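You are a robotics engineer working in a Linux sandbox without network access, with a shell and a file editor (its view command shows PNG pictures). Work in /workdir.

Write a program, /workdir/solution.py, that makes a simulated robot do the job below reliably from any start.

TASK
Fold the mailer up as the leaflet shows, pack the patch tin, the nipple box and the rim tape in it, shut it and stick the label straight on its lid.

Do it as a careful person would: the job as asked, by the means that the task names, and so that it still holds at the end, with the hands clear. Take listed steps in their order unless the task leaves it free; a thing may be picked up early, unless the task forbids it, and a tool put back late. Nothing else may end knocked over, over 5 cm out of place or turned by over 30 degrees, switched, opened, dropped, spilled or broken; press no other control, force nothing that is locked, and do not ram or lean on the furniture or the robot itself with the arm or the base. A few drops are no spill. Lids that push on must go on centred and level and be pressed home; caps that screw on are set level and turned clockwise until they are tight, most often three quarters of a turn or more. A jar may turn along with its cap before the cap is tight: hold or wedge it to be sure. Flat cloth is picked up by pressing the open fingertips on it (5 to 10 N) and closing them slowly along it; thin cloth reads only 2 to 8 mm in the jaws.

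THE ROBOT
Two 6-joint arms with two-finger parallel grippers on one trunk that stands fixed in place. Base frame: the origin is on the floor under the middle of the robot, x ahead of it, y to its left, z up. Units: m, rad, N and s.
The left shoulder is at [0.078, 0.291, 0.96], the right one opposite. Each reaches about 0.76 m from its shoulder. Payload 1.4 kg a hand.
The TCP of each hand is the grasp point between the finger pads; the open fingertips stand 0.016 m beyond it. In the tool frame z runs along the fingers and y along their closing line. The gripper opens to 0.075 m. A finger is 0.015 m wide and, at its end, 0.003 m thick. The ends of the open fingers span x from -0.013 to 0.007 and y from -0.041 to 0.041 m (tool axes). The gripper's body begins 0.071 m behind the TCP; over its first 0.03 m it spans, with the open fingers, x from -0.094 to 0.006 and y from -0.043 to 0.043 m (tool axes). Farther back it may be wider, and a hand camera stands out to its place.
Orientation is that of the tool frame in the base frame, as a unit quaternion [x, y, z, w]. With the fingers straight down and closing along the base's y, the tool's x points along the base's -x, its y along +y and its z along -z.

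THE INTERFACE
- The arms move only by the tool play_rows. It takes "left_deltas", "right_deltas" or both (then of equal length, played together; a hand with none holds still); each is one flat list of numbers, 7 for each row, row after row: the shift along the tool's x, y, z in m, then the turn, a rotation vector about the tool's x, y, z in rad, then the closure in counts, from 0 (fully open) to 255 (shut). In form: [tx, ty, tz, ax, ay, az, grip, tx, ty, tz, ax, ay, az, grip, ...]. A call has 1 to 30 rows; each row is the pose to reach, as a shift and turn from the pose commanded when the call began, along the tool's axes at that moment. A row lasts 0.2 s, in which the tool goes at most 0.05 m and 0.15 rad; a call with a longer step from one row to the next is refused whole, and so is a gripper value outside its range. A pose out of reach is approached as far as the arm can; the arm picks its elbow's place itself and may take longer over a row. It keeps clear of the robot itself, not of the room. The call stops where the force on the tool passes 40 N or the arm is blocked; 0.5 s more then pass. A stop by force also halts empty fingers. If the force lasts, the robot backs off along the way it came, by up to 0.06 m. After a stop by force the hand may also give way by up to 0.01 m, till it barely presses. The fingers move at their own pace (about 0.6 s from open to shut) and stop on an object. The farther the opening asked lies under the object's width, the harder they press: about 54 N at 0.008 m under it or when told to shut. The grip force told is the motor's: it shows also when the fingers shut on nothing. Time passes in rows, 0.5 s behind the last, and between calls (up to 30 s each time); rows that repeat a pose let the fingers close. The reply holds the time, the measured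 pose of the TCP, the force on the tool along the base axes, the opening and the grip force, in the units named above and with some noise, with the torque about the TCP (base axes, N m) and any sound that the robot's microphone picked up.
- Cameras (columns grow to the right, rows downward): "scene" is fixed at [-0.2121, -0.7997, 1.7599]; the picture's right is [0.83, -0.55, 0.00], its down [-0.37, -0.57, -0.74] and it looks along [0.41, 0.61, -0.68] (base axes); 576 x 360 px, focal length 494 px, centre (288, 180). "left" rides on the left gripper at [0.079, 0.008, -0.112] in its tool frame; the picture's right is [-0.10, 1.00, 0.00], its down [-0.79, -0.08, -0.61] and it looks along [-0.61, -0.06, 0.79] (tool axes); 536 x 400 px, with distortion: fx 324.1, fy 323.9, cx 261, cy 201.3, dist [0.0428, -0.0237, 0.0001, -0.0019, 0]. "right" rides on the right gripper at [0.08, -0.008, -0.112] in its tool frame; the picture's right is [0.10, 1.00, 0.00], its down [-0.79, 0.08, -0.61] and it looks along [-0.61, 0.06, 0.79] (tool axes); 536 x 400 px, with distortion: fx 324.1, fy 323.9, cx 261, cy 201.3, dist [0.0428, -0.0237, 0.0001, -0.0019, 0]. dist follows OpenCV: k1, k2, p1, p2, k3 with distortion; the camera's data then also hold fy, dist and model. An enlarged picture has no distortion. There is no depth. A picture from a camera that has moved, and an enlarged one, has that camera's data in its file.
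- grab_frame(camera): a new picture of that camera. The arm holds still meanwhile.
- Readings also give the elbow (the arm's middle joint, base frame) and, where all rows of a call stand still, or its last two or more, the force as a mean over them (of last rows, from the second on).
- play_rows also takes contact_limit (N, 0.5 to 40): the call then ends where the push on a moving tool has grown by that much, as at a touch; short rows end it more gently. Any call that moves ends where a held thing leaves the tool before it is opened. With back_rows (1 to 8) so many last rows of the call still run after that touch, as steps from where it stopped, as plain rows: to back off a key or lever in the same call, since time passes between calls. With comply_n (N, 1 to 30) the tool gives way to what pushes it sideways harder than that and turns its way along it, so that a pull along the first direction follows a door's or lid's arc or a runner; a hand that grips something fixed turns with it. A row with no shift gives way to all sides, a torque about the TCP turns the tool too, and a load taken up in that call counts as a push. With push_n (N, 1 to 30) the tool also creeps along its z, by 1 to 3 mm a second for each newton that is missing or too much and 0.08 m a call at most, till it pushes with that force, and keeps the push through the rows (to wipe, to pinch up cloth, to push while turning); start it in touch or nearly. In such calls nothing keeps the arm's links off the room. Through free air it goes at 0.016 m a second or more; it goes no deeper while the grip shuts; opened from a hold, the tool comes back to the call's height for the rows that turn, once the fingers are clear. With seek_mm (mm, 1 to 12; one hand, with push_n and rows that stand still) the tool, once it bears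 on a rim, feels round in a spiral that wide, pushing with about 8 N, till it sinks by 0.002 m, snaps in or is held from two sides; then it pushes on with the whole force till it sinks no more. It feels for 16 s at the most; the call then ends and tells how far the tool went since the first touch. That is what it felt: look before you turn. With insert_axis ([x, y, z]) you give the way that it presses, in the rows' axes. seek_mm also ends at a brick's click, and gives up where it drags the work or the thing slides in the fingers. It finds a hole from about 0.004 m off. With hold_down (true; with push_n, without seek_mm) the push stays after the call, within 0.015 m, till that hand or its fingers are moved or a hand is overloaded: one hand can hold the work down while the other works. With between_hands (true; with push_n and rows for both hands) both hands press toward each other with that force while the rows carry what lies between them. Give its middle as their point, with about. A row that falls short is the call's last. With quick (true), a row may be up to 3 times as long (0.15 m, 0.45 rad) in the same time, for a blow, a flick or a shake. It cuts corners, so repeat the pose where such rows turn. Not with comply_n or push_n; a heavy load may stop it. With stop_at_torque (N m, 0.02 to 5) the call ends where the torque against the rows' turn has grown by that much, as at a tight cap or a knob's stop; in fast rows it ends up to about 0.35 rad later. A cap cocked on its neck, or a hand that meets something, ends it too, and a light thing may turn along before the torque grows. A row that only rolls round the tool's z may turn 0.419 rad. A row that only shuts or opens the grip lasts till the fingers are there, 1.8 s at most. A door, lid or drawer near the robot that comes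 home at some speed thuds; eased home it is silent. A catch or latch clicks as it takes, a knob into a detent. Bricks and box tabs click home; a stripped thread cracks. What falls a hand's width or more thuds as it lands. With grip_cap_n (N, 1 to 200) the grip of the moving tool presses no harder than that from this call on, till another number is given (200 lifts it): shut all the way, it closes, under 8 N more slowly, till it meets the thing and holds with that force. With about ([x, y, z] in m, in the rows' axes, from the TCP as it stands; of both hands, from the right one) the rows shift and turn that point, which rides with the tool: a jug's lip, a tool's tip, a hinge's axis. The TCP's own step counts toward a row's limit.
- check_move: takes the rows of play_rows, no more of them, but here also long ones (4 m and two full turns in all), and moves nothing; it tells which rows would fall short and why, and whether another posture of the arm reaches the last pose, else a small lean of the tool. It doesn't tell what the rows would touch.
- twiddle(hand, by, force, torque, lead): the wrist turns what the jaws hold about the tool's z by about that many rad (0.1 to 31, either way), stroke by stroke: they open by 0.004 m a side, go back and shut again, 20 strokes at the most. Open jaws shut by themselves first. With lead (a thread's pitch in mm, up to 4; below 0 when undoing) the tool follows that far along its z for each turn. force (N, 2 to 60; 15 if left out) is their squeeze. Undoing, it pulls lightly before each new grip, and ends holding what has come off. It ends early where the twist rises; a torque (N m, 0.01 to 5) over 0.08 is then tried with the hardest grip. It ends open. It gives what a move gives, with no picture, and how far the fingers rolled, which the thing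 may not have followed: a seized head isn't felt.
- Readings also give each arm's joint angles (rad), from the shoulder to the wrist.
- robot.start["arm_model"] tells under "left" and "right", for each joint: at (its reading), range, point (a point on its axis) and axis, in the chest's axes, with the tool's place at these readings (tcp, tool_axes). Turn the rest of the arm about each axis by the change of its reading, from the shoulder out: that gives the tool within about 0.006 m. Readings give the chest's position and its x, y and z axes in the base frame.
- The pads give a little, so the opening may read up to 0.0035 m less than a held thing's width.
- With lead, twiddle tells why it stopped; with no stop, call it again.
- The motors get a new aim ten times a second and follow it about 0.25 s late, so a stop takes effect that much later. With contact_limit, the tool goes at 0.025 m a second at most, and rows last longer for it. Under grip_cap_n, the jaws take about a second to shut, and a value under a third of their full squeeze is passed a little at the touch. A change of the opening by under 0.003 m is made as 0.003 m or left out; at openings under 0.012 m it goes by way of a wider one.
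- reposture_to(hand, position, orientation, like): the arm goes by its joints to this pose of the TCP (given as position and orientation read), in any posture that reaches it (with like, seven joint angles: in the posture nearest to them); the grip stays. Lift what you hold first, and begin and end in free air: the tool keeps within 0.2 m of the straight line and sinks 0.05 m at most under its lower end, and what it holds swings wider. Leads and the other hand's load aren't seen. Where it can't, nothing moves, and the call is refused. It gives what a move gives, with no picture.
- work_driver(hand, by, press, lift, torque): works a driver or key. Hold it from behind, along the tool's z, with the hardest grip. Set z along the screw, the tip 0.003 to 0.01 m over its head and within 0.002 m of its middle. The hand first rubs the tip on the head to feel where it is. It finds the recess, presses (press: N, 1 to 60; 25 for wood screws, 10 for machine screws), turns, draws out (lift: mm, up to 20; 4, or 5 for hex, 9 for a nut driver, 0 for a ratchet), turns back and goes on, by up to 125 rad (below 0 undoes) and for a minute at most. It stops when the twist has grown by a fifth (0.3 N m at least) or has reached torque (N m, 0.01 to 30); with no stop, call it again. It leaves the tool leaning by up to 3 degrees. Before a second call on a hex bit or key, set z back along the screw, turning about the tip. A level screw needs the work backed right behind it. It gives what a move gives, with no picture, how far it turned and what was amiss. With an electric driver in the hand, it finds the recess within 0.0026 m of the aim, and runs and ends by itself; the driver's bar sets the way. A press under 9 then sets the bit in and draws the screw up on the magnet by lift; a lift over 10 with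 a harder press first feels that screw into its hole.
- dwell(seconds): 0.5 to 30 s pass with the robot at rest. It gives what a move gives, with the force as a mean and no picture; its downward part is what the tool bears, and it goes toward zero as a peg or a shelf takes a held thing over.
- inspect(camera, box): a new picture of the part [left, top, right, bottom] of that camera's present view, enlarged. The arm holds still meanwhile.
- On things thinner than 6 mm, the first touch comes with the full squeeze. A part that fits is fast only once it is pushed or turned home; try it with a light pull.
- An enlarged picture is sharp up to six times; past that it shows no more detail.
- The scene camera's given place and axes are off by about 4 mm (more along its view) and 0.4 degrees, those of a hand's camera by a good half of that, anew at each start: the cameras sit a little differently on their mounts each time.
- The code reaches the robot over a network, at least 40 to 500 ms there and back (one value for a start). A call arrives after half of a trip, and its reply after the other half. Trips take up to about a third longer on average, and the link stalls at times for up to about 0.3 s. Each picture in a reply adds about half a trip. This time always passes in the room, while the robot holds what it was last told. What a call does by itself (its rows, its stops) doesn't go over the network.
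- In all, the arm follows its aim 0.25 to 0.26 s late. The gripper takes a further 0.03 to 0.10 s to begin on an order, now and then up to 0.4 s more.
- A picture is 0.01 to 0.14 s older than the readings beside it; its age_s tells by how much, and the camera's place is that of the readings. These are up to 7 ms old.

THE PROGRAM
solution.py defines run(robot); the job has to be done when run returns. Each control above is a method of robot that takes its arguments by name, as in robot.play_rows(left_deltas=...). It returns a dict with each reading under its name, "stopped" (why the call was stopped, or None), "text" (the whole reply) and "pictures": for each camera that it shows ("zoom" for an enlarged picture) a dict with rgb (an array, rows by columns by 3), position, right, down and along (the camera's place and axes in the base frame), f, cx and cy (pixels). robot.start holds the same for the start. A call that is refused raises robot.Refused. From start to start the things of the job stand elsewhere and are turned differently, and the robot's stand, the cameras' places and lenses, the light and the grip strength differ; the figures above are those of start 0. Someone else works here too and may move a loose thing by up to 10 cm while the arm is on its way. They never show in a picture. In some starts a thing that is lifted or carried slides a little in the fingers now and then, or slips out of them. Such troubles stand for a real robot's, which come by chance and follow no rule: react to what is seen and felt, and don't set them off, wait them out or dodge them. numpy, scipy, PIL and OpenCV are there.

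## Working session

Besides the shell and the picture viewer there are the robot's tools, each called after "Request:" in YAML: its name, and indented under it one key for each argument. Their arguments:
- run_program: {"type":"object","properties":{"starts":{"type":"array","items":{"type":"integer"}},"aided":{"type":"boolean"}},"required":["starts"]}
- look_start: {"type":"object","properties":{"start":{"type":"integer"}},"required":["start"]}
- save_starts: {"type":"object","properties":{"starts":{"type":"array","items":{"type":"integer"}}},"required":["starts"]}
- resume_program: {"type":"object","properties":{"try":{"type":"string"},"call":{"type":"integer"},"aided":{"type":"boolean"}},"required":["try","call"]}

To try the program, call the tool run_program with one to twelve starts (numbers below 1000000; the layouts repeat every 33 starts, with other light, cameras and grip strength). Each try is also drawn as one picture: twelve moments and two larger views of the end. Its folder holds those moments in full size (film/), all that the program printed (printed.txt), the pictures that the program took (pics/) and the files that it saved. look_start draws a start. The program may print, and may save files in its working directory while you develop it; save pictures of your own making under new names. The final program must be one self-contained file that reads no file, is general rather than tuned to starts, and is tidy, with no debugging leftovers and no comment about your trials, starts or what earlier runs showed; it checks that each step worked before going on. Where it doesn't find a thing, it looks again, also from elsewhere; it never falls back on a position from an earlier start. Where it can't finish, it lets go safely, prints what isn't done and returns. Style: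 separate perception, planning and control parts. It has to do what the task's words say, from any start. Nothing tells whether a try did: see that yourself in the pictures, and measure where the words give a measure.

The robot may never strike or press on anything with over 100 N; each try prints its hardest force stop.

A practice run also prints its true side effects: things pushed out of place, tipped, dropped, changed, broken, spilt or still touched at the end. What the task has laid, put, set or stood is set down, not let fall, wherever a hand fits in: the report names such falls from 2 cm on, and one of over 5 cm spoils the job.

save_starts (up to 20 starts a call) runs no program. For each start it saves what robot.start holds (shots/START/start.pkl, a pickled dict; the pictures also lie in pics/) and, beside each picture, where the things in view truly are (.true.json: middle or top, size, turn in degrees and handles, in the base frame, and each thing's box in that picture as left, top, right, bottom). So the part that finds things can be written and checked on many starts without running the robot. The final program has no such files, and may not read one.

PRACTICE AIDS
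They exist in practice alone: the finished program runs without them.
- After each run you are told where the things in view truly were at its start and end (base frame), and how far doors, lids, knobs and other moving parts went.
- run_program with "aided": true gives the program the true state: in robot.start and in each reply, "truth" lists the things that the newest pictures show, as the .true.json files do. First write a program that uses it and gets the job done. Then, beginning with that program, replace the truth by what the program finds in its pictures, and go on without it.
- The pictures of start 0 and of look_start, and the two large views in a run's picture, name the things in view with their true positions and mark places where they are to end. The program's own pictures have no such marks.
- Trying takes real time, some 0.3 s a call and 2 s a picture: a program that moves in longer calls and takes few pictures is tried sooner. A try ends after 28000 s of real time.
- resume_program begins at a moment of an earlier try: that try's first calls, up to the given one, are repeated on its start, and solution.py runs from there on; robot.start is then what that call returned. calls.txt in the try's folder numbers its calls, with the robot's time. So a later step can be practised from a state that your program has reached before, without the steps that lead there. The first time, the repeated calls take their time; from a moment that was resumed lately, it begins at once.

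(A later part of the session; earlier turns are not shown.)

```bash
cd /workdir && sed -n 301,626p p/i_strokes.py
```

```text
    pick = spare.T @ turn(EZ, spin) @ shift(z=height) @ turn(EY, lean) @ shift(z=-height) @ grip
    edge = shift(np.sign(tilt) * width / 2)
    down = goal @ edge @ turn(EY, tilt) @ inv(edge) @ grip
    nudge, rise = pose(spare.nudge * goal[:3, 1]), shift(z=0.095)
    strokes = Strokes([None], 0.0003 * np.abs(lean) + 0.00015 * np.abs(tilt) + 0.2 * np.abs(along) + 0.0003 * (slant - 35).clip(0))
    for stage, T, opening in (("in", shift(z=0.045) @ pick, wide), ("pick", pick, wide), ("lift", rise @ pick, width.max()),
                              ("above", pose(-0.04 * goal[:3, 1]) @ rise @ down, width.max()), ("down", rise @ nudge @ down, width.max()),
                              ("down", shift(z=0.05) @ nudge @ down, width.max()), ("down", shift(z=0.004) @ nudge @ down, width.max()),
                              ("set", down, width.max() + 0.005), ("out", rise @ down, width.max() + 0.005)):
        strokes.add(stage, T, opening, mailer)
    return strokes


def labellings(mailer, label, side, way, across, deep, tilt, roll, laid_tilt, laid_roll, flip):
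    """The jaws take a corner of the label that stands out over the feeder's lip, coming from its front turned by `way` to
    its side, and peel it off across its width. They lay it on the lid, far edge first, and keep the corner raised."""
    back = vec(side * sind(way), -cosd(way), 0)
    R = axes(-back, np.where(flip < 0, -1, 1)[..., None] * np.cross(back, EZ))
    grip, goal = pose(vec(side * (THIRD[0] - across), deep - THIRD[1], 0) - R @ TIP, R), label_place(mailer)
    depth = np.minimum(across / sind(way).clip(0.01), deep / cosd(way).clip(0.01))
    strokes = Strokes([None], 0.6 * (0.014 - depth).clip(0) + 0.00005 * (tilt + roll + laid_roll) + 0.00015 * laid_tilt)
    T = label @ bent_corner(side, roll, tilt) @ grip
    under = place(inv(label) @ T, TIP)[:, 2] - 0.02 * cosd(tilt) * cosd(roll)
    strokes.cost = strokes.cost + (under + 0.004).clip(0)
    strokes.add("in", pose(0.03 * back @ label[:3, :3].T) @ T, 0.04, mailer)
    for opening in (0.04, 0.02, 0.0):
        strokes.add("take", T, opening, mailer)
    for share, rise in ((0.5, 0.001), (1, 0.003), (1, 0.04), (1, 0.08)):
        strokes.add("peel", shift(z=rise) @ label @ bent_corner(side, roll + share * (32 - roll).clip(0), tilt) @ grip, 0.0, mailer)
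    for rows, rise in ((2, 0.05), (2, 0.012), (2, 0), (1, 0), (0, 0)):
        corner = bent_corner(side, laid_roll, laid_tilt)
        far = rows * vec(-side * THIRD[0], THIRD[1], 0)
        T = shift(z=rise) @ goal @ pose(far - place(pose(R=corner[:, :3, :3]), far)) @ corner @ grip
        strokes.add("above" if rise else "lay", T, 0.0, mailer)
    strokes.add("open", T, 0.008, mailer)
    strokes.add("out", T @ shift(z=-0.035), 0.008, mailer)
    return strokes


def taps(mailer, label, spots, opening, way, slant, flip):
    """Both fingertips come down on the label on the lid, either side of each of these spots on it."""
    strokes = Strokes(["lid", "flap", "front", "back"] + [(part, side) for part in ("wing", "top", "inner", "outer") for side in SIDES], np.abs(slant) * 0.0002)
    for x, y in spots:
        T = label @ shift(x, y) @ turn(EZ, way) @ turn(EX, 90) @ prod(0, 0, 90, 0, 0, slant, flip)
        strokes.add("in", shift(z=0.02) @ T, opening, mailer)
        strokes.add("down", T, opening, mailer)
    return strokes


def grips(mailer, wall, shapes, z, slant, flip):
    """The jaws take the front wall or a finished side wall from above and keep it through the shapes."""
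    single = wall == "front"
    touched = [wall] if single else [(part, wall[1]) for part in ("outer", "top", "inner", "front ear", "back ear")]
    strokes = Strokes(touched, np.abs(slant) * 0.0001 + ((np.abs(z) < 0.028) if single else (np.abs(z) > 0.04)))
    grip = shift(y=0 if single else PANELS["top", 1].length / 2) @ clasp(0.048, z, slant, flip)
    strokes.add("in", mailer.frame(wall) @ shift(0.04) @ grip, 0.036, mailer)
    strokes.add("over", mailer.frame(wall) @ grip, 0.036, mailer)
    for shape in shapes:
        strokes.add("there", shape.frame(wall) @ grip, 0.01, shape)
    strokes.add("out", shape.frame(wall) @ shift(0.04) @ grip, 0.036, shape)
    return strokes


def presses(shapes, x, y, way, slant, flip, opening=0.07):
    """Both open fingertips come down on card that lies flat, either side of (x, y), and stay on it through the shapes."""
    lying = [name for name in PANELS if all(abs(shape[crease]) < 3 for shape in shapes for crease in lineage(name))]
    spot = shift(x, y, CARD / 2) @ turn(EZ, way)
    soles = apply(spot, grid((-0.045, -0.033, 0.033, 0.045), (-0.012, 0.012), [0]).T)
    borne = np.any([inside(PANELS[name].shape, apply(inv(PANELS[name].flat), soles)[..., [0, 2]]) for name in lying], 0).all(1)
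    local = spot @ turn(EX, 90) @ prod(0, 0, 90, 0, 0, slant, flip)
    strokes = Strokes(["base"], ~borne + 0.03 * np.hypot(x, y) + np.abs(slant) * 0.0002)
    strokes.add("in", shift(z=0.04) @ shapes[0].T @ local, opening, shapes[0])
    for shape in shapes:
        strokes.add("down", shape.T @ local, opening, shape)
    return strokes


def holds(shapes, line, x, y, *rest):
    """Presses that keep the mailer in place; the nearer to the line of a push (a point and a way), the better."""
    strokes = presses(shapes, x, y, *rest)
    if line:
        strokes.cost = strokes.cost + 0.1 * np.abs(np.cross(vec(x, y, 0) - line[0], line[1])[:, 2])
    return strokes


class Slide:
    """Plans how the mailer slides over the table between the things. A place is (x, y, heading)."""

    def __init__(self, mailer, space):
        self.things = cKDTree(space.fixed())
        self.shape = thinned(mailer.bent({}, np.eye(4)).points(), 0.02)
        self.start, self.height = np.r_[mailer.T[:2, 3], heading(mailer.T)], mailer.T[2, 3]
        self.nearest = space.front + (0.045 if mailer["front"] > 60 else 0.06)

    def poses(self, places):
        return shift(places[..., 0], places[..., 1], self.height) @ turn(EZ, places[..., 2])

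    def lack(self, places, points, wanted=0.02):
        """How much clearance points in the mailer's frame lack at each place."""
        return (wanted - self.things.query(apply(self.poses(places), points), distance_upper_bound=wanted)[0].min(-1, initial=1)).clip(0)

    def places(self, wish, hands):
        """Free places that differ well, the nearest to the wish first; `hands` are the points that the hands pass at the wished one."""
        places = wish + grid(np.arange(-3, 8) * 0.015, np.arange(-10, 11) * 0.02, np.arange(-7, 8) * 4).T
        places, hands = places[places[:, 0] > self.nearest], apply(inv(self.poses(wish)), hands[hands[:, 2] < self.height + 0.13])
        cost = (((places - wish) / [0.02, 0.04, 8]) ** 2).sum(1) + (self.lack(places, self.shape) / 0.006) ** 4
        places, chosen = places[np.argsort(cost + (self.lack(places, hands) / 0.004) ** 2)], []
        while len(places) and len(chosen) < 40:
            chosen.append(places[0])
            places = places[norm((places - places[0]) / [0.018, 0.035, 7]) > 1 + len(chosen) / 40]
        return chosen

    def way(self, goal):
        """Poses from the start to the goal."""
        vias = (self.start + goal) / 2 + grid(np.arange(-3, 4) * 0.02, np.arange(-4, 5) * 0.02, np.arange(-2, 3) * 12).T
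        ways = np.concatenate([np.linspace(self.start, vias, 6, False, axis=1), np.linspace(vias, goal, 7, axis=1)], 1)
        length = norm(np.diff(ways, axis=1) * [1, 1, 0.004]).sum(1)
        return self.poses(ways[np.argmin(length + 1000 * (self.lack(ways, self.shape) ** 2).mean(1) + (vias[:, 0] < self.nearest))])


def first(results):
    return next((result for result in results if result), None)


FLIP = (-1, 1)
BACK_EARS, FRONT_EARS = ([(name, -side) for side in SIDES] for name in ("back ear", "front ear"))


class Planner:
    """Finds a stroke for each piece of work on a given mailer; None where there is none."""

    def __init__(self, space, arms):
        self.space, self.arms, self.need = space, arms, 0.004

    def own(self, name):
        """The arm on a side panel's side, or both for a panel in the middle."""
        return self.arms if isinstance(name, str) else [arm for arm in self.arms if arm.sign == -name[1]]

    def alone(self, makers, bounds, arms=None, other=None):
        found = [search(self.space, arm, make, bounds, other) for make in makers for arm in arms or self.arms]
        return max((stroke for stroke in found if stroke.room > self.need), key=lambda stroke: stroke.worth, default=None)

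    def with_hold(self, makers, bounds, arms, pushes=False):
        """A stroke, and in its `hold` a press by the other hand that keeps the mailer in place meanwhile."""
        found = []
        for stroke in filter(None, (self.alone(makers, bounds, [arm]) for arm in arms)):
            tips = place(inv(stroke.shapes[0].T) @ stroke.poses, TIP)
            line = (tips[2], unit((tips[2] - tips[1]) * [1, 1, 0])) if pushes else None
            stroke.hold = self.alone([partial(holds, stroke.shapes[::3], line)], [(-0.19, 0.19), (-0.06, 0.12), (0, 180), (-45, 45), FLIP],
                                     [arm for arm in self.arms if arm is not stroke.arm], stroke.swept())
            found += [stroke] if stroke.hold else []
        return max(found, key=lambda stroke: stroke.worth + stroke.hold.worth, default=None)

    def shove(self, mailer, way):
        return self.alone([partial(presses, [mailer.bent({}, T) for T in way])], [(-0.04, 0.04), (-0.015, 0.015), (0, 180), (-45, 45), FLIP])

    def pinch(self, mailer, name):
        half = 0.065 if name == "front" else 0.008 if kind(name) == "inner" else 0.012
        return first(self.alone([partial(pinches, mailer, name, lift)], [(-half, half), (-most, most), FLIP], self.own(name))
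                     for most, lift in ((10, 55), (10, 45), (13, 45)))

    def front_sweep(self, mailer):
        return self.with_hold([partial(sweeps, course(mailer, {"front": 134}, {"front": 158}), "front", (0.06, 0.052, 0.054))],
                              [(-0.06, 0.06), (-25, 25), (-35, 0), (-180, 180), (0, 0), (-10, 25), (0, 0)], self.arms, True)

    def leads(self, mailer, name, ways):
        """Each way is an angle ahead and the changes there and back."""
        makers = []
        for ahead, there, back in ways:
            shapes = course(mailer.bent({name: mailer[name] + ahead}), *there)
            makers.append(partial(turnings, mailer, name, ahead, shapes, course(shapes[-1], *back)))
        return self.alone(makers, [(0, 1), (-100, 100), FLIP], self.own(name))

    def carry(self, mailer, way, angle=90):
        """Slides the mailer along by its front wall, which it holds at this angle."""
        shapes = [mailer.bent({"front": angle}, T) for T in way]
        return self.alone([partial(turnings, mailer, "front", 0, shapes, shapes[-1:])], [(0, 1), (-45, 45), FLIP])

    def back_lift(self, mailer, ear):
        """Leads the back wall up by its ear."""
        return first(self.leads(mailer, ear, [(20, [{"back": top, ear: last}], [{"back": 0.5 * top - 3}]) for last in (35, 55)])
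                     for top in (100, 90, 80, 70) if 0.5 * top > mailer["back"] + 7)

    def back_fold(self, mailer, ear, tops=(148, 122, 108)):
        """Leads the back wall on, as far past upright as may be; its ear is bent straight so that it passes over the side panel."""
        def ways(top):
            there = [{"back": 95, ear: 5}, {"back": top, ear: 50 - 0.47 * top}]
            return [(ahead, there, [{"back": sprung(top) - 3, ear: 0}]) for ahead in (-min(20, mailer[ear]), 0)]

        return first(self.leads(mailer, ear, ways(top)) for top in tops if sprung(top) > mailer["back"] + 15)

    def back_raise(self, mailer, ear):
        return (mailer["back"] > 28 and self.back_fold(mailer, ear)) or self.back_lift(mailer, ear)

    def front_start(self, mailer):
        """The pinch of the front wall, if the sweep can follow it."""
        return self.front_sweep(mailer.bent({"front": 25})) and self.pinch(mailer, "front")

    def back_start(self, mailer):
        """The pinch of a back ear by which the back wall can then be raised and folded."""
        return first(self.back_fold(mailer.bent({"back": 42, ear: 29}), ear, [148]) and self.back_lift(mailer.bent({ear: 21}), ear)
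                     and self.pinch(mailer, ear) for ear in BACK_EARS)

    def ear_sweep(self, mailer, ear):
        low = min(PANELS[ear].low, PANELS[ear].high, key=lambda z: place(mailer.frame(ear), z * EZ)[2])
        shapes, side = course(mailer, {ear: 65}, {ear: 145, PANELS[ear].parent: 89}), ear[1]
        return self.with_hold([partial(sweeps, shapes, ear, (0.04, 0.036, 0.042), foot=low + np.sign(low) * 0.0035)],
                              [(0, 0), sorted((0, 50 * side)), (-45, 30), (-180, 180), sorted((-45 * side, 20 * side)), (-50, 30), (-90, 90)],
                              self.own(ear))

    def side_stroke(self, mailer, side, whole, wall, shapes):
        makers = [partial(rolls, shapes[0], side, whole, low) for low in (44, 52)]
        return self.paired(partial(self.alone, makers, [(-0.03, 0.03), (-40, 40), FLIP], self.own(("outer", side))),
                           partial(self.wall_hold, mailer, wall, -side, shapes))

    def side_lift(self, mailer, side):
        """Under an upright wall's ear a lying side panel would stick, so the other hand holds the front wall leaning out."""
        start = mailer.bent({"front": 82})
        return self.side_stroke(mailer, side, False, "front", [start, tipped(start, side), mailer.bent({"front": 93, **rolled(side, 90, 76)})])

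    def side_roll(self, mailer, side):
        """A side wall's top only comes down over the ears if front and back wall are upright, so the other hand
        holds the finished side wall or else the wall that leans out more."""
        wall = ("outer", -side) if mailer["inner", -side] > 80 else "front" if mailer["front"] < mailer["back"] else "back"
        start = mailer.bent({wall: 91} | ({("back ear", -side): 94} if wall == "back" else {}))
        return self.side_stroke(mailer, side, True, wall, [start, start, start.bent(rolled(side, 90, 180))])

    def wall_hold(self, mailer, wall, side, shapes, other=None):
        """A hold on a wall by the hand at this side; it takes the back wall by its ear."""
        ear = "back ear", side
        make, bounds = ((partial(turnings, mailer, ear, 0, shapes, shapes[-1:]), [(0, 1), (-130, 130), FLIP]) if wall == "back" else
                        (partial(grips, mailer, wall, shapes), [(-0.07, 0.07), (-45, 45), FLIP]))
        return self.alone([make], bounds, self.own(ear), other)

    @staticmethod
    def paired(work, hold):
        """A stroke and its hold, each found with the other in mind."""
        found = []
        for holding in (hold(), None):
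            stroke = work(holding and holding.swept("there"))
            if stroke:
                stroke.hold = hold(stroke.swept())
                found += [stroke] if stroke.hold else []
        return max(found, key=lambda stroke: stroke.worth + stroke.hold.worth, default=None)

    def braced(self, mailer, work, arm):
        """The stroke that `work` finds for an arm, while the other hand holds the finished box by a wall."""
        helper, = (other for other in self.arms if other is not arm)
        walls = [partial(grips, mailer, wall, [mailer.bent({wall: 90})]) for wall in ("front", ("outer", -helper.sign))]
        return self.paired(partial(work, [arm]), partial(self.alone, walls, [(-0.07, 0.07), (-50, 50), FLIP], [helper]))

    def wing_fold(self, mailer, wing):
        shapes = course(mailer, {wing: 96})
        make = partial(turnings, mailer, wing, 0, shapes, course(shapes[-1], {wing: 52}))
        return self.braced(mailer, partial(self.alone, [make], [(0, 1), (-100, 100), FLIP]), *self.own(wing))

    def crimp(self, mailer, wing):
        work = partial(self.alone, [partial(crimps, mailer, wing)], [(-0.015, 0.015), (-60, 60), FLIP])
        return self.braced(mailer, work, *self.own(wing))

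    def flap_fold(self, mailer):
        """The lid is leaned back meanwhile, so that the wrist can follow."""
        shapes = course(mailer, {"flap": 106, "lid": -20})
        make = partial(turnings, mailer, "flap", 0, shapes, course(shapes[-1], {"flap": 58, "lid": 0}))
        return first(self.braced(mailer, partial(self.alone, [make], [(0, 1), (-75, 75), FLIP]), arm) for arm in self.arms)

    def tuck(self, mailer):
        return self.alone([partial(tucks, mailer)], [(-0.03, 0.03), (-35, 35), FLIP])

    def last_tuck(self, mailer, label):
        """The tuck, if the label can be put on after it."""
        stroke = self.tuck(mailer)
        return stroke and self.labelling(mailer.bent(SHUT), label) and stroke

    def without(self, *names):
        """A planner that does not mind these things."""
        space = Space(self.space.table)
        space.things = {name: points for name, points in self.space.things.items() if name not in names}
        planner = Planner(space, self.arms)
        planner.need = self.need
        return planner

    def move_spare(self, mailer, spare, goal, spins):
        bounds = [(0, 360), (0, 0) if spare.round else (-0.008, 0.008), (0, 55), (-12, 12), (-13, 13)]
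        arms = [arm for arm in self.arms if arm.sign * spare.T[1, 3] > -0.15]
        return self.without(spare.name).alone([partial(carries, mailer, spare, goal, spins)], bounds, arms)

    def pack(self, mailer, spare):
        """The lid gives way easily, so the hand may graze it."""
        return self.move_spare(mailer.bent({"lid": mailer["lid"] - 7}), spare, mailer.T @ spare.slot, (spare.spin, spare.spin + 180))

    def turn_spare(self, mailer, spare, later):
        """Sets a spare down on a free spot from which it can be packed once the mailer is at the later place."""
        foot = min((arm.linkage.foot for arm in self.arms), key=lambda foot: norm(foot - spare.T[:3, 3]))
        things = cKDTree(np.vstack([self.without(spare.name).space.fixed(), mailer.points(), later.points()])[:, :2])
        spots = grid(np.arange(0.27, 0.5, 0.015), np.arange(-0.48, 0.49, 0.015), [spare.T[2, 3]]).T
        spots = thinned(spots[things.query(spots[:, :2])[0] > 0.05], 0.06)
        for spot in spots[np.argsort(np.abs(norm((spots - foot)[:, :2]) - 0.34) + 0.3 * norm(spots - spare.T[:3, 3]))[:6]]:
            for angle in (0, 35, -35, 70, -70):
                moved_spare = copy.copy(spare)
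                moved_spare.T = pose(spot, axes(EZ, spot - foot)) @ turn(EZ, angle + 90 - spare.spin)
                stroke = self.pack(later, moved_spare) and first(
                    self.move_spare(mailer, spare, moved_spare.T @ turn(EZ, spin), (spin % 180, spin % 180 + 180)) for spin in (90, 270, 0, 180))
                if stroke:
                    return stroke
        raise NoRoom(f"the hands cannot get at the {spare.name}")

    def labelling(self, mailer, label):
        """Taking and laying the label; its hold is the other hand's press on the laid label's far side."""
        bounds = [(0, 90), (0.011, 0.02), (0.006, 0.016), (0, 50), (0, 40), (0, 55), (0, 40), FLIP]
        close = self.without()
        close.space.things["feeder"] = feeder_points(label)
        for side in (-1, 1):
            stroke = close.alone([partial(labellings, mailer, label, side)], bounds)
            if stroke:
                make = partial(taps, mailer, label_place(mailer), [(-side * THIRD[0], 0)], 0.012)
                helper = [arm for arm in self.arms if arm is not stroke.arm]
                stroke.side, stroke.hold = side, self.alone([make], [(50, 130), (-50, 50), FLIP], helper, stroke.swept("open", "out"))
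                if stroke.hold:
                    return stroke
        return None

    def rubbing(self, mailer, label):
        """Taps all over the laid label, from its middle row outward."""
        spots = grid(np.array([0, 1, -1]) * THIRD[1], np.array(SIDES) * THIRD[0] / 2).T[:, ::-1]
        return self.alone([partial(taps, mailer, label, spots, 0.03)], [(0, 0), (-50, 50), FLIP])
```

```bash
cd /workdir && cat p/j_job.py p/l_steps.py p/z_run.py
```

```text
# ---------------------------------------------------------------- the job

class Bench:
    """What is known of the bench, and the moves and looks that all steps share."""

    def __init__(self, robot):
        self.rig = Rig(robot)
        self.eyes = Eyes(self.rig)
        self.space = Space(TABLE)
        self.planner = Planner(self.space, self.rig.arms)
        self.mailer = self.label = self.holder = None
        self.firm, self.spares = {}, spares()

    def others(self, arm):
        other = self.rig.other(arm)
        return arm_points(other, other.aim_q, other.opening)

    def obstacles(self):
        return np.vstack([self.space.fixed()] + ([self.mailer.points()] if self.mailer else []))

    def go(self, arm, T, opening=None, insist=True):
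        """Takes a hand through free air to a pose; if it insists, an idle hand that bars the way goes high up first."""
        route = partial(self.space.route, arm, arm.solve(T), max(arm.opening, opening or 0), self.obstacles())
        try:
            legs = route(self.others(arm))
        except Trouble:
            if not insist or self.holder not in (None, arm):
                raise
            self.rest(self.rig.other(arm), True)
            legs = route(self.others(arm))
        self.rig.swing(arm, legs, opening)

    def rest(self, arm, high=False):
        """Takes a hand out of the way: high up, or to where it sees the mailer."""
        eye = self.eyes.wide.T[:3, 3]
        T = rest_pose(arm, eye, MIDDLE) if high else watch_pose(self.space, arm, eye, self.mailer, self.others(arm))
        distance, angle = gap(arm.aim, T)
        if distance > 0.03 or angle > 0.1:
            self.go(arm, T, insist=not high)
        self.rig.realign(arm)
        if arm.opening < 0.045:
            self.rig.grip(arm, OPEN)

    def rest_both(self, high=False):
        for arm in sorted(self.rig.arms, key=lambda arm: arm.aim[2, 3] + arm.sign * arm.aim[1, 3]):
            self.rest(arm, high)

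    def track(self):
        views = [self.eyes.scene(self.mailer.points(), 0.04)] + [self.eyes.hand(arm) for arm in self.rig.arms]
        return Track(self.mailer, views, self.firm)

    def look(self, *worked):
        """Measures the mailer anew; `worked` are the creases that were bent since the last look."""
        lost = False
        for _ in range(4):
            self.rest_both(lost)
            track, guess = self.track(), self.mailer
            mailer = track.shape(CREASES if lost else worked)
            lost = track.share(PANELS) < 0.33
            if not lost:
                self.mailer = mailer
                if gap(mailer.T, guess.T)[0] < 0.035:
                    return
        raise Trouble("the mailer is lost from sight")

    def confirm(self):
        """Makes sure that the mailer still lies where it was seen."""
        distance, angle = gap(self.track().fit.mailer.T, self.mailer.T)
        if distance > 0.012 or angle > 0.12:
            raise Trouble("the mailer has been moved")

    def seek_blank(self):
        """The flat blank as the scene camera sees it, and that view. Failing its own, a hand's view tells it where to look."""
        for arm in (None, *self.rig.arms):
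            blank = Mailer(find_blank(self.eyes.hand(arm) if arm else self.eyes.scene(MIDDLE, 0.04)))
            wide = self.eyes.scene(blank.points(), 0.04)
            fit = Fit(blank, [wide], doubts(0.03, 4), (25, 16, 10, 6, 4, 3, 2, 2))
            if fit.found.sum() > 0.4 * fit.expected.sum():
                return fit.mailer, wide
        raise Trouble("the mailer's blank is not in sight")

    def calibrate(self, blank):
        """Finds both arms' errors from how the hands see the blank in many postures; gives the blank's true pose."""
        arms, T = self.rig.arms, blank.T
        sightings, fingertips = {arm: [] for arm in arms}, {}
        for arm in arms:
            tips = []
            for viewpoint in survey_poses(self.space, arm, blank.T, self.others(arm), 7):
                self.go(arm, viewpoint, OPEN)
                view = self.eyes.hand(arm)
                seen = sight_blank(view, blank.bent({}, T), len(sightings[arm]) < 3)
                tips.append(sight_fingertips(view, arm.mount))
                fingertips[arm] = np.ma.median(np.ma.masked_invalid(tips), 0).filled(np.nan)
                if seen:
                    sightings[arm].append((view, *seen))
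                    T = adjust(arms, sightings, fingertips, T)
            self.rest(arm, True)
        return T if all(len(found) > 3 for found in sightings.values()) else None

    def survey(self):
        """Finds the blank and, from how the cameras see it, the errors of both arms and of the scene camera."""
        self.rest_both(True)
        blank, _ = self.seek_blank()
        for _ in range(3):
            before, T = blank.T, self.calibrate(blank)
            blank, wide = self.seek_blank()
            if T is not None and gap(before, blank.T)[0] < 0.004:
                self.mailer = Mailer(T)
                self.space.front = self.mailer.points()[:, 0].min()
                return self.eyes.correct_scene(wide, Fit(self.mailer, [wide], doubts(), (20, 14, 9, 6, 4, 3, 2, 2)).cameras[0])
            for arm in self.rig.arms:
                arm.errors = arm.usual_errors()
        raise Trouble("the hands' cameras do not make the blank out")

    def scout(self):
        """Looks over both sides of the table for the spares, the label and what else must not be touched."""
        views, found = [], {name: [] for name in PATTERNS}
        for arm in self.rig.arms:
            middle = vec(0.44, 0.35 * arm.sign, TABLE)
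            side = [self.eyes.scene(middle + grid((-0.24, 0.24), (-0.27, 0.27), (0, 0.1)).T)]
            for y in (0.24, 0.4, 0.58):
                self.go(arm, scout_pose(self.space, arm, vec(0.42, y * arm.sign, TABLE), self.obstacles(), self.others(arm)), OPEN)
                side.append(self.eyes.hand(arm))
            self.rest(arm, True)
            for (name, pattern), view in itertools.product(PATTERNS.items(), side):
                T, score = pattern.find([view], pattern.area(middle, (0.24, 0.28)))
                found[name] += [(score + (view is not side[0]), T)] * int(score > SURE)
            views += side
        self.scouted = views  # dev
        for name, candidates in found.items():
            print("scout", name, [(T[:2, 3] * 1000, round(float(score), 2)) for score, T in candidates])  # dev
            if candidates:
                self.note(name, max(candidates, key=lambda pair: pair[0])[1])
        driver = find_driver(views)
        if driver is not None:
            self.space.things["driver"] = driver_points(driver)
        for name in PATTERNS:
            if not found[name]:
                self.locate(name, pose(self.row().mean(0)) if name in self.spares and len(self.row()) else None)
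        self.space.things["tray"] = tray_points(self.row())

    def row(self):
        """The places of the spares that have been seen."""
        return np.array([spare.T[:3, 3] for spare in self.spares.values() if spare.T is not None])

    def note(self, name, top):
        """Takes note of where the top of a spare or the label was seen."""
        if name == "label":
            self.label, self.space.things["feeder"] = top, feeder_berth(top)
        else:
            self.spares[name].lies(top)
            self.space.things[name] = self.spares[name].points()

    def overlook(self, target, slant=(0, 0), arm=None):
        """The view of a hand that goes above the target."""
        arm = arm or max(self.rig.arms, key=lambda arm: arm.sign * target[1])
        if self.holder is None:
            self.rest(self.rig.other(arm))
        self.go(arm, overlook_pose(self.space, arm, target, slant, self.obstacles(), self.others(arm)), OPEN)
        return self.eyes.hand(arm)

    def sight_label(self, raised=0, arm=None):
        """The label's pose on the lid, and its score. The mailer in the same picture tells how the camera is off."""
        goal = label_place(self.mailer)
        view, pattern = self.overlook(goal[:3, 3], arm=arm), laid_label(goal[2, 3], raised)
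        fit = Fit(self.mailer, [view], doubts(0.004, 1.5))
        view.T = self.mailer.T @ inv(fit.mailer.T) @ view.T @ twist(fit.cameras[0])
        keepview(view, "laid")  # dev
        return pattern.find([view], pattern.area(goal[:3, 3], 0.04), goal)

    def haunts(self, pattern, last):
        """Where to look for a thing: where it was, where the scene camera suggests, in the mailer, and all over the table."""
        if last is not None:
            yield last[:3, 3]
        self.rest_both(high=True)
        yield pattern.find([self.eyes.scene()], pattern.area((0.45, 0), (0.27, 0.6)))[0][:3, 3]
        yield self.mailer.T[:3, 3]
        yield from grid((0.3, 0.52), (-0.4, -0.15, 0.15, 0.4), [TABLE]).T

    def locate(self, name, last):
        """Finds a spare or the label from close above; as shiny things glare, from more than one side if need be."""
        pattern = PATTERNS[name]
        for spot in self.haunts(pattern, last):
            for slant in ((0, 0), (0.35, 0), (0.1, 0.3), (0.1, -0.3)):
                view = self.overlook(vec(*spot[:2], pattern.height), slant)
                view.hide(self.mailer.raised(), 0.002)
                T, score = pattern.find([view], pattern.area(spot, 0.16))
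                keepview(view, "locate"); print("locate", name, T[:2, 3] * 1000, "%.0f %.2f" % (heading(T), score))  # dev
                if score > SURE and norm((T[:3, 3] - spot)[:2]) < 0.05:
                    return self.note(name, T)
                spot = T[:3, 3] if score > SURE else spot
        raise Trouble(f"the {name} is not in sight")


class Job(Hands):
    """The steps of the leaflet. Each is repeated until the cameras show that it is done."""

    def attempt(self, work):
        """Does a piece of work. After a mishap it frees the hands, looks at the mailer and tells what went wrong."""
        try:
            work()
            return ""
        except Trouble as trouble:
            print("TROUBLE", trouble)  # dev
            self.let_go()
            self.look()
            return f" ({trouble})"

    def until(self, failure, done, work, tries=5):
        cause = ""
        for _ in range(tries):
            if done():
                return
            cause = self.attempt(work) or cause
        if not done():
            raise Trouble(failure + cause)

    def pinch_up(self, failure, done, plan, wish):
        margins = [3 * MM, 1.5 * MM, 4.5 * MM, 0, 6 * MM, 2 * MM, 4 * MM, -MM]
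        self.until(failure, done, lambda: self.pinch(self.planned(plan, wish), margins.pop(0)), len(margins))

    def raise_front(self):
        wish = 0.38, 0.02
        self.pinch_up("the front wall does not come off the table", lambda: self.mailer["front"] > 13, Planner.front_start, wish)
        self.until("the front wall does not stay up", lambda: self.mailer["front"] > 76,
                   lambda: self.sweep(self.planned(Planner.front_sweep, wish), 5, 25), 7)

    def raise_back(self):
        wish = 0.33, 0.03

        def raised(planner, mailer):
            ears = sorted(BACK_EARS, key=lambda name: -mailer[name])
            return first(planner.back_raise(mailer, ear) for ear in ears if mailer[ear] > 13 or mailer["back"] > 20)

        self.pinch_up("no back ear comes off the table",
                      lambda: max(self.mailer[ear] for ear in BACK_EARS) > 13 or self.mailer["back"] > 20, Planner.back_start, wish)
        self.until("the back wall does not stay up", lambda: self.mailer["back"] > 70, lambda: self.lead(self.planned(raised, wish), 8, 50), 7)

    def turn_ears_in(self):
        for ear in BACK_EARS + FRONT_EARS:
            self.until("an ear does not stay in", lambda: self.mailer[ear] > 62,
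                       lambda: self.sweep(self.planned(partial(Planner.ear_sweep, ear=ear), (0.37, 0.02)), 1, 2))

    def fold_side(self, side):
        plan = Planner.side_lift if self.mailer["outer", side] < 25 else Planner.side_roll
        self.roll(self.planned(partial(plan, side=side), (0.38, 0.02 * side)))

    def raise_sides(self):
        for side in SIDES:
            self.until("a side wall does not come up", lambda: self.mailer["outer", side] > 25, partial(self.fold_side, side))

    def roll_sides(self):
        if self.mailer["front"] < 86:
            self.attempt(lambda: self.lead(self.planned(lambda planner, mailer: planner.carry(mailer, [mailer.T], 97), (0.38, 0.02)), 1))
        for side in SIDES:
            self.rig.clicks = 0
            self.until("a side wall does not click home", lambda: self.rig.clicks and self.mailer["outer", side] > 76,
                       partial(self.fold_side, side), 6)
            self.firm |= finished(side)
            self.mailer = self.mailer.bent(self.firm)
        self.firm |= {"front": 89, "back": 90}
        self.mailer = self.mailer.bent(self.firm)

    def pack(self):
        for spare in self.spares.values():
            self.until(f"the {spare.name} is not in the mailer", partial(self.packed, spare), partial(self.fetch, spare), 6)
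            self.space.things.pop(spare.name, None)

    def packed(self, spare):
        """Tells whether the spare was last seen in the mailer, clear of where the wings and the flap will be."""
        items(self)  # dev
        within = inside(PACKING_ROOM, apply(inv(self.mailer.T), spare.points())[:, :2])
        return within.all() or (within.any() and not self.planner.pack(self.mailer, spare))

    def fetch(self, spare):
        """Puts a spare in its slot and looks at it there; one that lies awkwardly for that is first laid down anew."""
        wish = 0.36, -0.03
        self.locate(spare.name, spare.T)
        try:
            stroke = self.planned(partial(Planner.pack, spare=spare), wish)
        except NoRoom:
            stroke = self.planner.turn_spare(self.mailer, spare, self.mailer.bent({}, shift(*wish, self.mailer.T[2, 3]) @ turn(EZ, -90)))
        laid = self.transfer(stroke, spare)
        self.look()
        self.locate(spare.name, laid)

    def crease_lid(self):
        wish = 0.385, -0.11
        for side in SIDES:
            wing = "wing", side
            self.until("a wing does not fold", lambda: self.mailer[wing] > 30,
                       lambda: self.lead(self.planned(partial(Planner.wing_fold, wing=wing), wish), 1))
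            self.until("a wing does not stay folded", lambda: self.mailer[wing] > 78,
                       lambda: self.crimp(self.planned(partial(Planner.crimp, wing=wing), wish)))
        self.until("the flap does not fold", lambda: self.mailer["flap"] > 42, lambda: self.lead(self.planned(Planner.flap_fold, wish), 3))

    def shut(self):
        """Shuts the lid at a place where the label can then be put on."""
        self.locate("label", self.label)
        self.rest_both()
        self.until("the lid does not stay shut", lambda: self.mailer["lid"] > 76,
                   lambda: self.tuck(self.planned(partial(Planner.last_tuck, label=self.label), (0.38, 0.02))))
        self.firm |= SHUT
        self.mailer = self.mailer.bent(self.firm)

    def stick_label(self):
        def take():
            self.locate("label", self.label)
            self.rest_both()
            stroke = self.planner.labelling(self.mailer, self.label)
            if not stroke:
                raise Trouble("the hands find no way to take the label")
            self.peel(stroke)
            laid.append(self.lay(stroke))
            self.release(stroke)

        def rub():
            self.tap(self.planned(lambda planner, mailer: planner.rubbing(mailer, mailer.T @ on_lid), (0.38, 0.02)))
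            laid.clear()

        laid = []
        self.until("the label does not get onto the lid", lambda: laid, take, 3)
        on_lid = inv(self.mailer.T) @ laid[0]
        self.until("the label is not pressed on", lambda: not laid, rub, 3)
        self.look()
        seen, score = self.sight_label()
        goal = label_place(self.mailer); lshot(self, "end", goal[:3, 3]); print("label", untwist(inv(goal) @ seen) * [1e3, 1e3, 1e3, 0, 0, 57.3], "%.2f" % score)  # dev
        if score < SURE or not sits_well(seen, self.mailer):
            raise Trouble("the label does not sit straight on the lid")


def run(robot):
    job = Job(robot)
    steps = [("find the things", job.survey), ("find the things", job.scout), ("raise the front wall", job.raise_front),
             ("raise the back wall", job.raise_back), ("turn the ears in", job.turn_ears_in), ("raise the side walls", job.raise_sides),
             ("roll the side walls", job.roll_sides), ("pack the spares", job.pack), ("fold the wings and the flap", job.crease_lid), ("shut the lid", job.shut),
             ("stick the label on", job.stick_label)]
    for index, (_, step) in enumerate(steps):
        try:
            step()
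        except (Trouble, robot.Refused) as trouble:
            print(f"Stopped: {trouble}. Not done: {', '.join(dict.fromkeys(name for name, _ in steps[index:]))}.")
            break
    with contextlib.suppress(Trouble, robot.Refused):
        job.let_go()
        job.rest_both(high=True)
```

```bash
cd /workdir && cat p/k_fold.py
```

```text
class Hands(Bench):
    """The ways to move and bend the card, the spares and the label."""

    def planned(self, plan, wish):
        """What the plan gives for the mailer where it lies, or else after it was moved to a better place."""
        for _ in range(4):
            stroke = plan(self.planner, self.mailer)
            if stroke:
                return stroke
            self.relocate(plan, np.array([*wish, -90]))
        raise NoRoom("the hands find no room for the work")

    def relocate(self, plan, wish):
        """Slides the mailer to a place near the wished one where the plan has room to spare."""
        mailer, planner, slide = self.mailer, self.planner, Slide(self.mailer, self.space)
        if "lid" in self.firm:
            raise NoRoom("the hands find no room at the shut mailer")
        how, work = (planner.carry, partial(self.lead, linger=0)) if mailer["front"] > 60 else (planner.shove, self.shove)
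        model = plan(Planner(Space(TABLE), planner.arms), mailer.bent({}, slide.poses(wish)))
        places = slide.places(wish, np.vstack([np.zeros((0, 3))] + [stroke.swept() for stroke in (model, model and model.hold) if stroke]))
        for need, count in ((0.009, 8), (0.006, 20), (0.004, 40)):
            for goal in places[:count]:
                planner.need = need
                stroke = plan(planner, mailer.bent({}, slide.poses(goal))) and how(mailer, slide.way(goal))
                planner.need = 0.004
                if stroke:
                    return work(stroke)
                self.rig.wait(0.5)
        raise NoRoom("there is no place on the table where the hands reach the work")

    def reach(self, stroke):
        """Takes the hand to where the stroke begins; an idle hand that is in its way goes to rest first."""
        arm, T = stroke.arm, stroke.poses
        for high in (False, True):
            if self.holder is None and self.space.arm_margin(arm, arm.solve(T), T, OPEN, self.others(arm)).min() < 0.035:
                self.rest(self.rig.other(arm), high)
        self.go(arm, T[0], stroke.openings[0])
        if self.holder is None:
            self.confirm()

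    def let_go(self):
        """Frees the hands after a mishap. What a hand carries is first taken back and set down."""
        rig, holder, self.holder = self.rig, self.holder, None
        for arm in sorted(rig.arms, key=lambda arm: arm is holder):
            with contextlib.suppress(Trouble):
                if arm.load is not None and arm.width > 0.02:
                    rig.retreat(arm, np.inf)
                    rig.move(arm, shift(z=TABLE - apply(arm.at, arm.load)[:, 2].min()) @ arm.at, contact_limit=10)
                arm.load = None
                if arm.opening < arm.width - MM:
                    rig.grip(arm, arm.width + 0.012)
                if self.space.margin(arm, arm.at, arm.opening, self.obstacles(), spare=0.05) < 0.015:
                    rig.retreat(arm)

    def shove(self, stroke):
        """Presses on the flat card and drags it along."""
        rig, arm, down = self.rig, stroke.arm, stroke["down"]
        drag = 6 * unit(np.gradient(place(down, TIP), axis=0) * [1, 1, 0]) * np.linspace(0.5, 1, len(down))[:, None]
        self.reach(stroke)
        rig.move(arm, down[0], arm.pushing(down[0], -8 * EZ), speed=0.04)
        rig.move(arm, arm.pushing(down, drag - 8 * EZ), speed=0.06, spin=0.3)
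        self.mailer = stroke.shapes[-1]
        rig.move(arm, arm.at, shift(z=0.05) @ down[-1])
        self.look()

    @contextlib.contextmanager
    def held(self, hold):
        """One hand presses the mailer on the table while the other works."""
        rig, arm, T = self.rig, hold.arm, hold["down"][0]
        self.reach(hold)
        rig.move(arm, T, arm.pushing(T, -12 * EZ), speed=0.04)
        self.holder = arm
        yield
        self.holder = None
        rig.move(arm, T, hold["in"])

    @contextlib.contextmanager
    def gripped(self, hold):
        """One hand holds the mailer by a wall while the other works."""
        rig, arm = self.rig, hold.arm
        self.reach(hold)
        rig.trim(arm, hold["in"][0], 0.002)
        rig.move(arm, hold["over"], speed=0.04)
        rig.trim(arm, hold["over"][0])
        rig.grip(arm, 0, grip_cap_n=30)
        rig.move(arm, hold["there"][0], speed=0.03, spin=0.3)
        self.holder = arm
        yield
        self.holder = None
        rig.move(arm, hold["there"][-1])
        rig.grip(arm, hold.opening("out"))
        rig.move(arm, hold["out"])

    def pinch(self, stroke, margin):
        """Raises a lying panel: the jaws come down with this margin to its edge, squeeze it, and the hand rolls over."""
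        rig, arm, span = self.rig, stroke.arm, stroke.opening("in")
        roll = pose(margin * self.mailer.crease(stroke.panel)[:3, 0]) @ stroke["roll"]
        above, pivot = shift(z=0.004) @ roll[0], min(EY / 2, -EY / 2, key=lambda side: place(roll[-1], side)[2])
        self.reach(stroke)
        rig.move(arm, above, speed=0.05)
        rig.move(arm, rig.trim(arm, above) @ shift(z=-0.001) @ roll[0], speed=0.02)
        rig.move(arm, arm.pushing(roll[0], -11 * EZ, TIP + span * pivot / 2), speed=0.03)
        rig.grip(arm, 0, grip_cap_n=8)
        state(self, arm, "pinched %.0f" % (margin * 1e3))  # dev
        width = max(arm.width, span - 0.012)
        roll = roll @ pose((span - width) * pivot)
        rig.move(arm, arm.pushing(roll[1:], -10 * EZ, TIP + width * pivot), spin=0.4)
        rig.wait(2)
        rig.move(arm, roll[-1])
        rig.grip(arm, span)
        rig.move(arm, shift(z=0.04) @ arm.aim)
        self.mailer = self.mailer.bent({stroke.panel: sprung(stroke.shapes[-1][stroke.panel])})
        self.look(stroke.panel)

    def sweep(self, stroke, force, linger):
        """Pushes a panel over with the shut fingers while the other hand holds the mailer.
        Where the fold may be stopped by the card itself, the last part goes step by step."""
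        rig, arm, there, shapes = self.rig, stroke.arm, stroke["there"], stroke.shapes_in("there")
        push = np.array([shape.frame(stroke.panel)[:3, 1] for shape in shapes])
        aims = arm.pushing(there, push * force * np.linspace(0.2, 1, len(there))[:, None])
        free = [shape["front"] < 136 for shape in shapes]
        with self.held(stroke.hold):
            self.reach(stroke)
            rig.trim(arm, stroke["in"][0], 0.002)
            rig.move(arm, stroke["under"], there[0], aims[free], speed=0.035, spin=0.4)
            if not all(free):
                rig.bear(arm, aims[sum(free):], 24)
            rig.wait(linger)
            rig.move(arm, stroke["back"][len(free) - sum(free):], stroke["back"][-1] @ shift(z=-0.03))
        self.mailer = self.mailer.bent({stroke.panel: sprung(145)})
        self.look(stroke.panel)

    def lead(self, stroke, linger, squeeze=30):
        """Takes a panel by its faces, leads it along the stroke and lets it go."""
        rig, arm, there = self.rig, stroke.arm, stroke["there"]
        with self.gripped(stroke.hold) if stroke.hold else contextlib.nullcontext():
            self.reach(stroke)
            rig.trim(arm, stroke["in"][0], 0.002)
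            rig.move(arm, stroke["over"], speed=0.04)
            rig.move(arm, there[0], opening=0, grip_cap_n=squeeze, speed=0.03)
            rig.move(arm, there, speed=0.06, spin=0.4)
            rig.trim(arm, there[-1], 0.003)
            if linger:
                rig.wait(linger)
                rig.move(arm, stroke["back"], speed=0.1)
            rig.grip(arm, stroke.opening("open"))
            rig.move(arm, stroke["out"])
        self.mailer = stroke.shapes[-1]
        self.look(*lineage(stroke.panel))

    def follow(self, stroke, *stages, exact=False):
        """Goes through stages in which the jaws' opening changes from station to station."""
        rig, arm, allowance = self.rig, stroke.arm, np.eye(4)
        for name, T, opening in zip(stroke.stages, stroke.poses, stroke.openings):
            if name in stages:
                rows = rig.rows(arm, allowance @ T, 0.06)
                rig.play(arm, rows, np.linspace(arm.opening, opening, len(rows) + 1)[1:], grip_cap_n=25)
                if exact:
                    allowance = rig.trim(arm, T, 0.002)
                if VERBOSE: state(self, arm, name); shot(self, name, (0, 0, 90), 0.26)  # dev

    def roll(self, stroke):
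        """Raises a side wall and rolls its top and inner wall over the ears."""
        rig, arm, hold, side = self.rig, stroke.arm, stroke.hold, stroke.panel[1]
        (start, raised, upright), whole = hold["there"], "home" in stroke.stages
        sprung_back = self.mailer.bent(rolled(side, 50, 106 if whole else 40))
        with self.gripped(hold):
            if stroke.shapes[0].T[2, 3] > self.mailer.T[2, 3] + MM:
                rig.move(hold.arm, raised, speed=0.03, spin=0.2)
            self.reach(stroke)
            rig.trim(arm, stroke["in"][0], 0.002)
            if "under" in stroke.stages:
                rig.move(arm, stroke["under"], stroke["lift"], speed=0.04)
            rig.move(hold.arm, hold.arm.pushing(start, -5 * EZ), speed=0.03, spin=0.2)
            self.follow(stroke, "over")
            rig.move(hold.arm, hold.arm.pushing(upright, -5 * EZ), speed=0.03, spin=0.2)
            self.follow(stroke, "bend")
            shot(self, "before")  # dev
            if whole:
                self.mailer = hold.shapes[-1]
                self.seat_tabs(stroke)
            else:
                self.follow(stroke, "out")
        shot(self, "let go")  # dev
        if not rig.clicks:
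            self.mailer = sprung_back
        self.look(*lineage(stroke.panel), "front", "back")

    def seat_tabs(self, stroke):
        """Strokes the double wall down and presses on its top till its tabs click. They only stand over their slots
        while the jaws are all but shut on it, so the jaws try several openings on the way down."""
        rig, arm, (high,), (home,) = self.rig, stroke.arm, stroke["high"], stroke["home"]
        openings = np.concatenate([[17.4]] + [[13.8] * 2 + [narrow] * 4 for narrow in (10.5, 10, 9.5, 9)] + [[5.5] * 3]) * MM
        felt = rig.trim(arm, stroke["bend"][-1], 0.002)
        for tries_left in (2, 1, 0):
            rows = rig.rows(arm, felt @ high, 0.015)
            rig.play(arm, rows, np.linspace(arm.opening, 0.021, len(rows) + 1)[1:], grip_cap_n=200)
            rows = arm.solve(felt @ blend(high, home, np.linspace(0, 1, len(openings))))
            if VERBOSE: [(rig.play(arm, rows[k], openings[k]), rep(self, stroke, "%.1f" % (openings[k][-1] * 1e3))) for k in np.split(np.arange(25), (7, 13, 19))]; rows = rows[-1:].repeat(28, 0); openings[:], keep = 0.0055, openings.copy()  # dev
            rig.play(arm, rows, openings)
            if VERBOSE: openings[:] = keep  # dev
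            rep(self, stroke, "closed")  # dev
            felt = pose((place(arm.at, TIP) - place(home, TIP)) * [1, 1, 0])
            rig.grip(arm, stroke.opening("clear"))
            rig.move(arm, felt @ high, felt @ stroke["clear"])
            above, top = felt @ stroke["top"]
            rig.move(arm, above, opening=0, grip_cap_n=30)
            allowance = rig.trim(arm, above)
            rep(self, stroke, "above")  # dev
            rig.move(arm, allowance @ top, allowance @ arm.pushing(top, -9 * EZ), speed=0.02)
            rep(self, stroke, "pressed")  # dev
            rig.move(arm, allowance @ top, above)
            if rig.clicks or not tries_left:
                break
            rig.move(arm, felt @ stroke["clear"], opening=stroke.opening("clear"))
            rig.move(arm, felt @ high, contact_limit=8)
            if gap(arm.aim, felt @ high)[0] > 0.008:
                break
        rig.move(arm, stroke["out"])

    def crimp(self, stroke):
        """Folds a wing far over, onto the lid, so that it springs back to square."""
        rig, arm = self.rig, stroke.arm
        with self.gripped(stroke.hold):
            self.reach(stroke)
            rig.trim(arm, stroke["in"][0], 0.002)
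            self.follow(stroke, "over")
            rig.wait(3)
            rig.grip(arm, stroke.opening("out"))
            rig.move(arm, stroke["out"], speed=0.06)
        self.mailer = stroke.shapes[-1]
        self.look(stroke.panel)

    def tuck(self, stroke):
        """Brings the lid down with its flap behind the front wall."""
        rig, arm = self.rig, stroke.arm
        self.reach(stroke)
        rig.trim(arm, stroke["in"][0], 0.002)
        self.follow(stroke, "over", "pinch", "shut", exact=True)
        rig.move(arm, arm.pushing(stroke["shut"][-1], -6 * EZ), speed=0.02)
        rig.wait(3)
        rig.move(arm, stroke["shut"][-1], stroke["out"])
        self.mailer = stroke.shapes[-1]
        self.look("lid", "flap")

    def still_there(self, name, top, arm):
        """Makes sure that a spare or the label lies where it was seen, now that the hand has come."""
        pattern, spot = PATTERNS[name], top[:3, 3]
        found = [pattern.find([view], pattern.area(spot, 0.01), top) for view in (self.eyes.hand(arm), self.eyes.scene(spot[None], 0.12))]
        print("still", name, [((T[:2, 3] - spot[:2]) * 1000, round(float(score), 2)) for T, score in found])  # dev
        if not any(score > 0.6 * SURE and norm(T[:3, 3] - spot) < 0.016 for T, score in found):
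            raise Trouble(f"the {name} has been moved")

    def transfer(self, stroke, spare):
        """Takes a spare up and sets it down; gives its new pose."""
        rig, arm, pick, down = self.rig, stroke.arm, stroke["pick"][0], stroke["set"][0]
        self.reach(stroke)
        rig.trim(arm, stroke["in"][0], 0.002)
        shot(self, "in", arm=arm)  # dev
        self.still_there(spare.name, spare.top, arm)
        rig.move(arm, shift(z=0.02) @ pick)
        allowance = rig.trim(arm, shift(z=0.02) @ pick)
        rig.move(arm, allowance @ shift(z=0.002) @ pick, speed=0.015, contact_limit=12)
        if gap(arm.at, pick)[0] > 0.007:
            raise Trouble(f"the fingers do not get round the {spare.name}")
        rig.trim(arm, pick)
        rig.grip(arm, 0, grip_cap_n=14)
        state(self, arm, "picked")  # dev
        rig.move(arm, stroke["lift"])
        self.check_grip(arm, spare)
        arm.load = apply(inv(pick), spare.points())
        self.space.things.pop(spare.name)
        self.go(arm, stroke["above"][0])
        rig.move(arm, stroke["down"][0])
        allowance = rig.trim(arm, stroke["down"][0])
        self.check_grip(arm, spare)
        rig.move(arm, allowance @ stroke["down"][1:], speed=0.05)
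        allowance = rig.trim(arm, shift(z=0.004) @ down)
        rig.move(arm, allowance @ shift(z=-0.001) @ down, speed=0.02)
        state(self, arm, "set"); shot(self, "set")  # dev
        rig.grip(arm, arm.width + 0.009)
        arm.load = None
        rig.move(arm, allowance @ stroke["out"], speed=0.06)
        return down @ inv(pick) @ spare.T

    @staticmethod
    def check_grip(arm, spare):
        if arm.width < spare.size[1] - 0.012:
            raise Trouble(f"the {spare.name} is not in the jaws")

    def peel(self, stroke):
        """Takes the label by a corner and peels it off the feeder; gives the allowance for the arm's sag."""
        rig, arm = self.rig, stroke.arm
        self.space.things["feeder"] = feeder_points(self.label)
        self.reach(stroke)
        rig.trim(arm, stroke["in"][0])
        self.still_there("label", self.label, arm)
        rig.move(arm, stroke["take"][0], speed=0.03)
        allowance = rig.trim(arm, stroke["take"][0])
        rig.grip(arm, 0, grip_cap_n=30)
        rig.wait(1)
        rig.move(arm, allowance @ stroke["peel"], speed=0.02, spin=0.2)
        lshot(self, "peeled", place(arm.at, TIP), w=0.13); lshot(self, "peeled", None, arm)  # dev

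    def lay(self, stroke):
        """Lays the held label on the lid, allowing for how its bends shorten it; gives its pose as the other hand sees it.
        The glue may take at once, so only a label that lies badly is lifted and laid anew."""
        rig, arm, goal = self.rig, stroke.arm, label_place(self.mailer)
        self.holder, arm.load = arm, apply(inv(stroke["lay"][-1]) @ goal, vec(*rim_points(SQUARE * LABEL, 0.02)[0].T, 0))
        self.go(arm, stroke["above"][0])
        arm.load, amends = None, goal @ shift(-0.004 * stroke.side, -0.002) @ inv(goal)
        for tries_left in (2, 1, 0):
            for T in amends @ np.concatenate([stroke["above"], stroke["lay"]]):
                rig.move(arm, T, speed=0.025, spin=0.2)
                rig.trim(arm, T)
            seen, score = self.sight_label(stroke.side, rig.other(arm))
            lshot(self, "laid", goal[:3, 3], w=0.11); print("laid", untwist(inv(goal) @ seen) * [1e3, 1e3, 1e3, 0, 0, 57.3], "%.2f" % score)  # dev
            if score < 0.6 * SURE:
                raise Trouble("the label is not in the hand")
            if not tries_left or score < SURE or sits_well(seen, self.mailer):
                return seen
            rig.move(arm, amends @ stroke["lay"][::-1], amends @ stroke["above"][::-1], speed=0.025, spin=0.2)
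            amends = goal @ inv(seen) @ amends

    @contextlib.contextmanager
    def pressed(self, arm, above, down):
        """The fingertips press on the label meanwhile."""
        self.rig.move(arm, above)
        allowance = self.rig.trim(arm, above, 0.002)
        self.rig.move(arm, allowance @ down, allowance @ arm.pushing(down, -6 * EZ), speed=0.035)
        yield
        self.rig.move(arm, allowance @ down, allowance @ above)

    def release(self, stroke):
        """The other hand presses the laid label's far side on, and the hand that holds it slides off."""
        rig, arm, hold = self.rig, stroke.arm, stroke.hold
        self.reach(hold)
        with self.pressed(hold.arm, hold["in"][0], hold["down"][0]):
            rig.grip(arm, stroke.opening("open"))
            rig.move(arm, arm.aim @ shift(z=-0.045), speed=0.02)
            lshot(self, "released", label_place(self.mailer)[:3, 3], w=0.11)  # dev
        self.holder = None
        self.rest_both()

    def tap(self, stroke):
        self.reach(stroke)
        for above, down in zip(stroke["in"], stroke["down"]):
            with self.pressed(stroke.arm, above, down):
                self.rig.wait(0.5)
```

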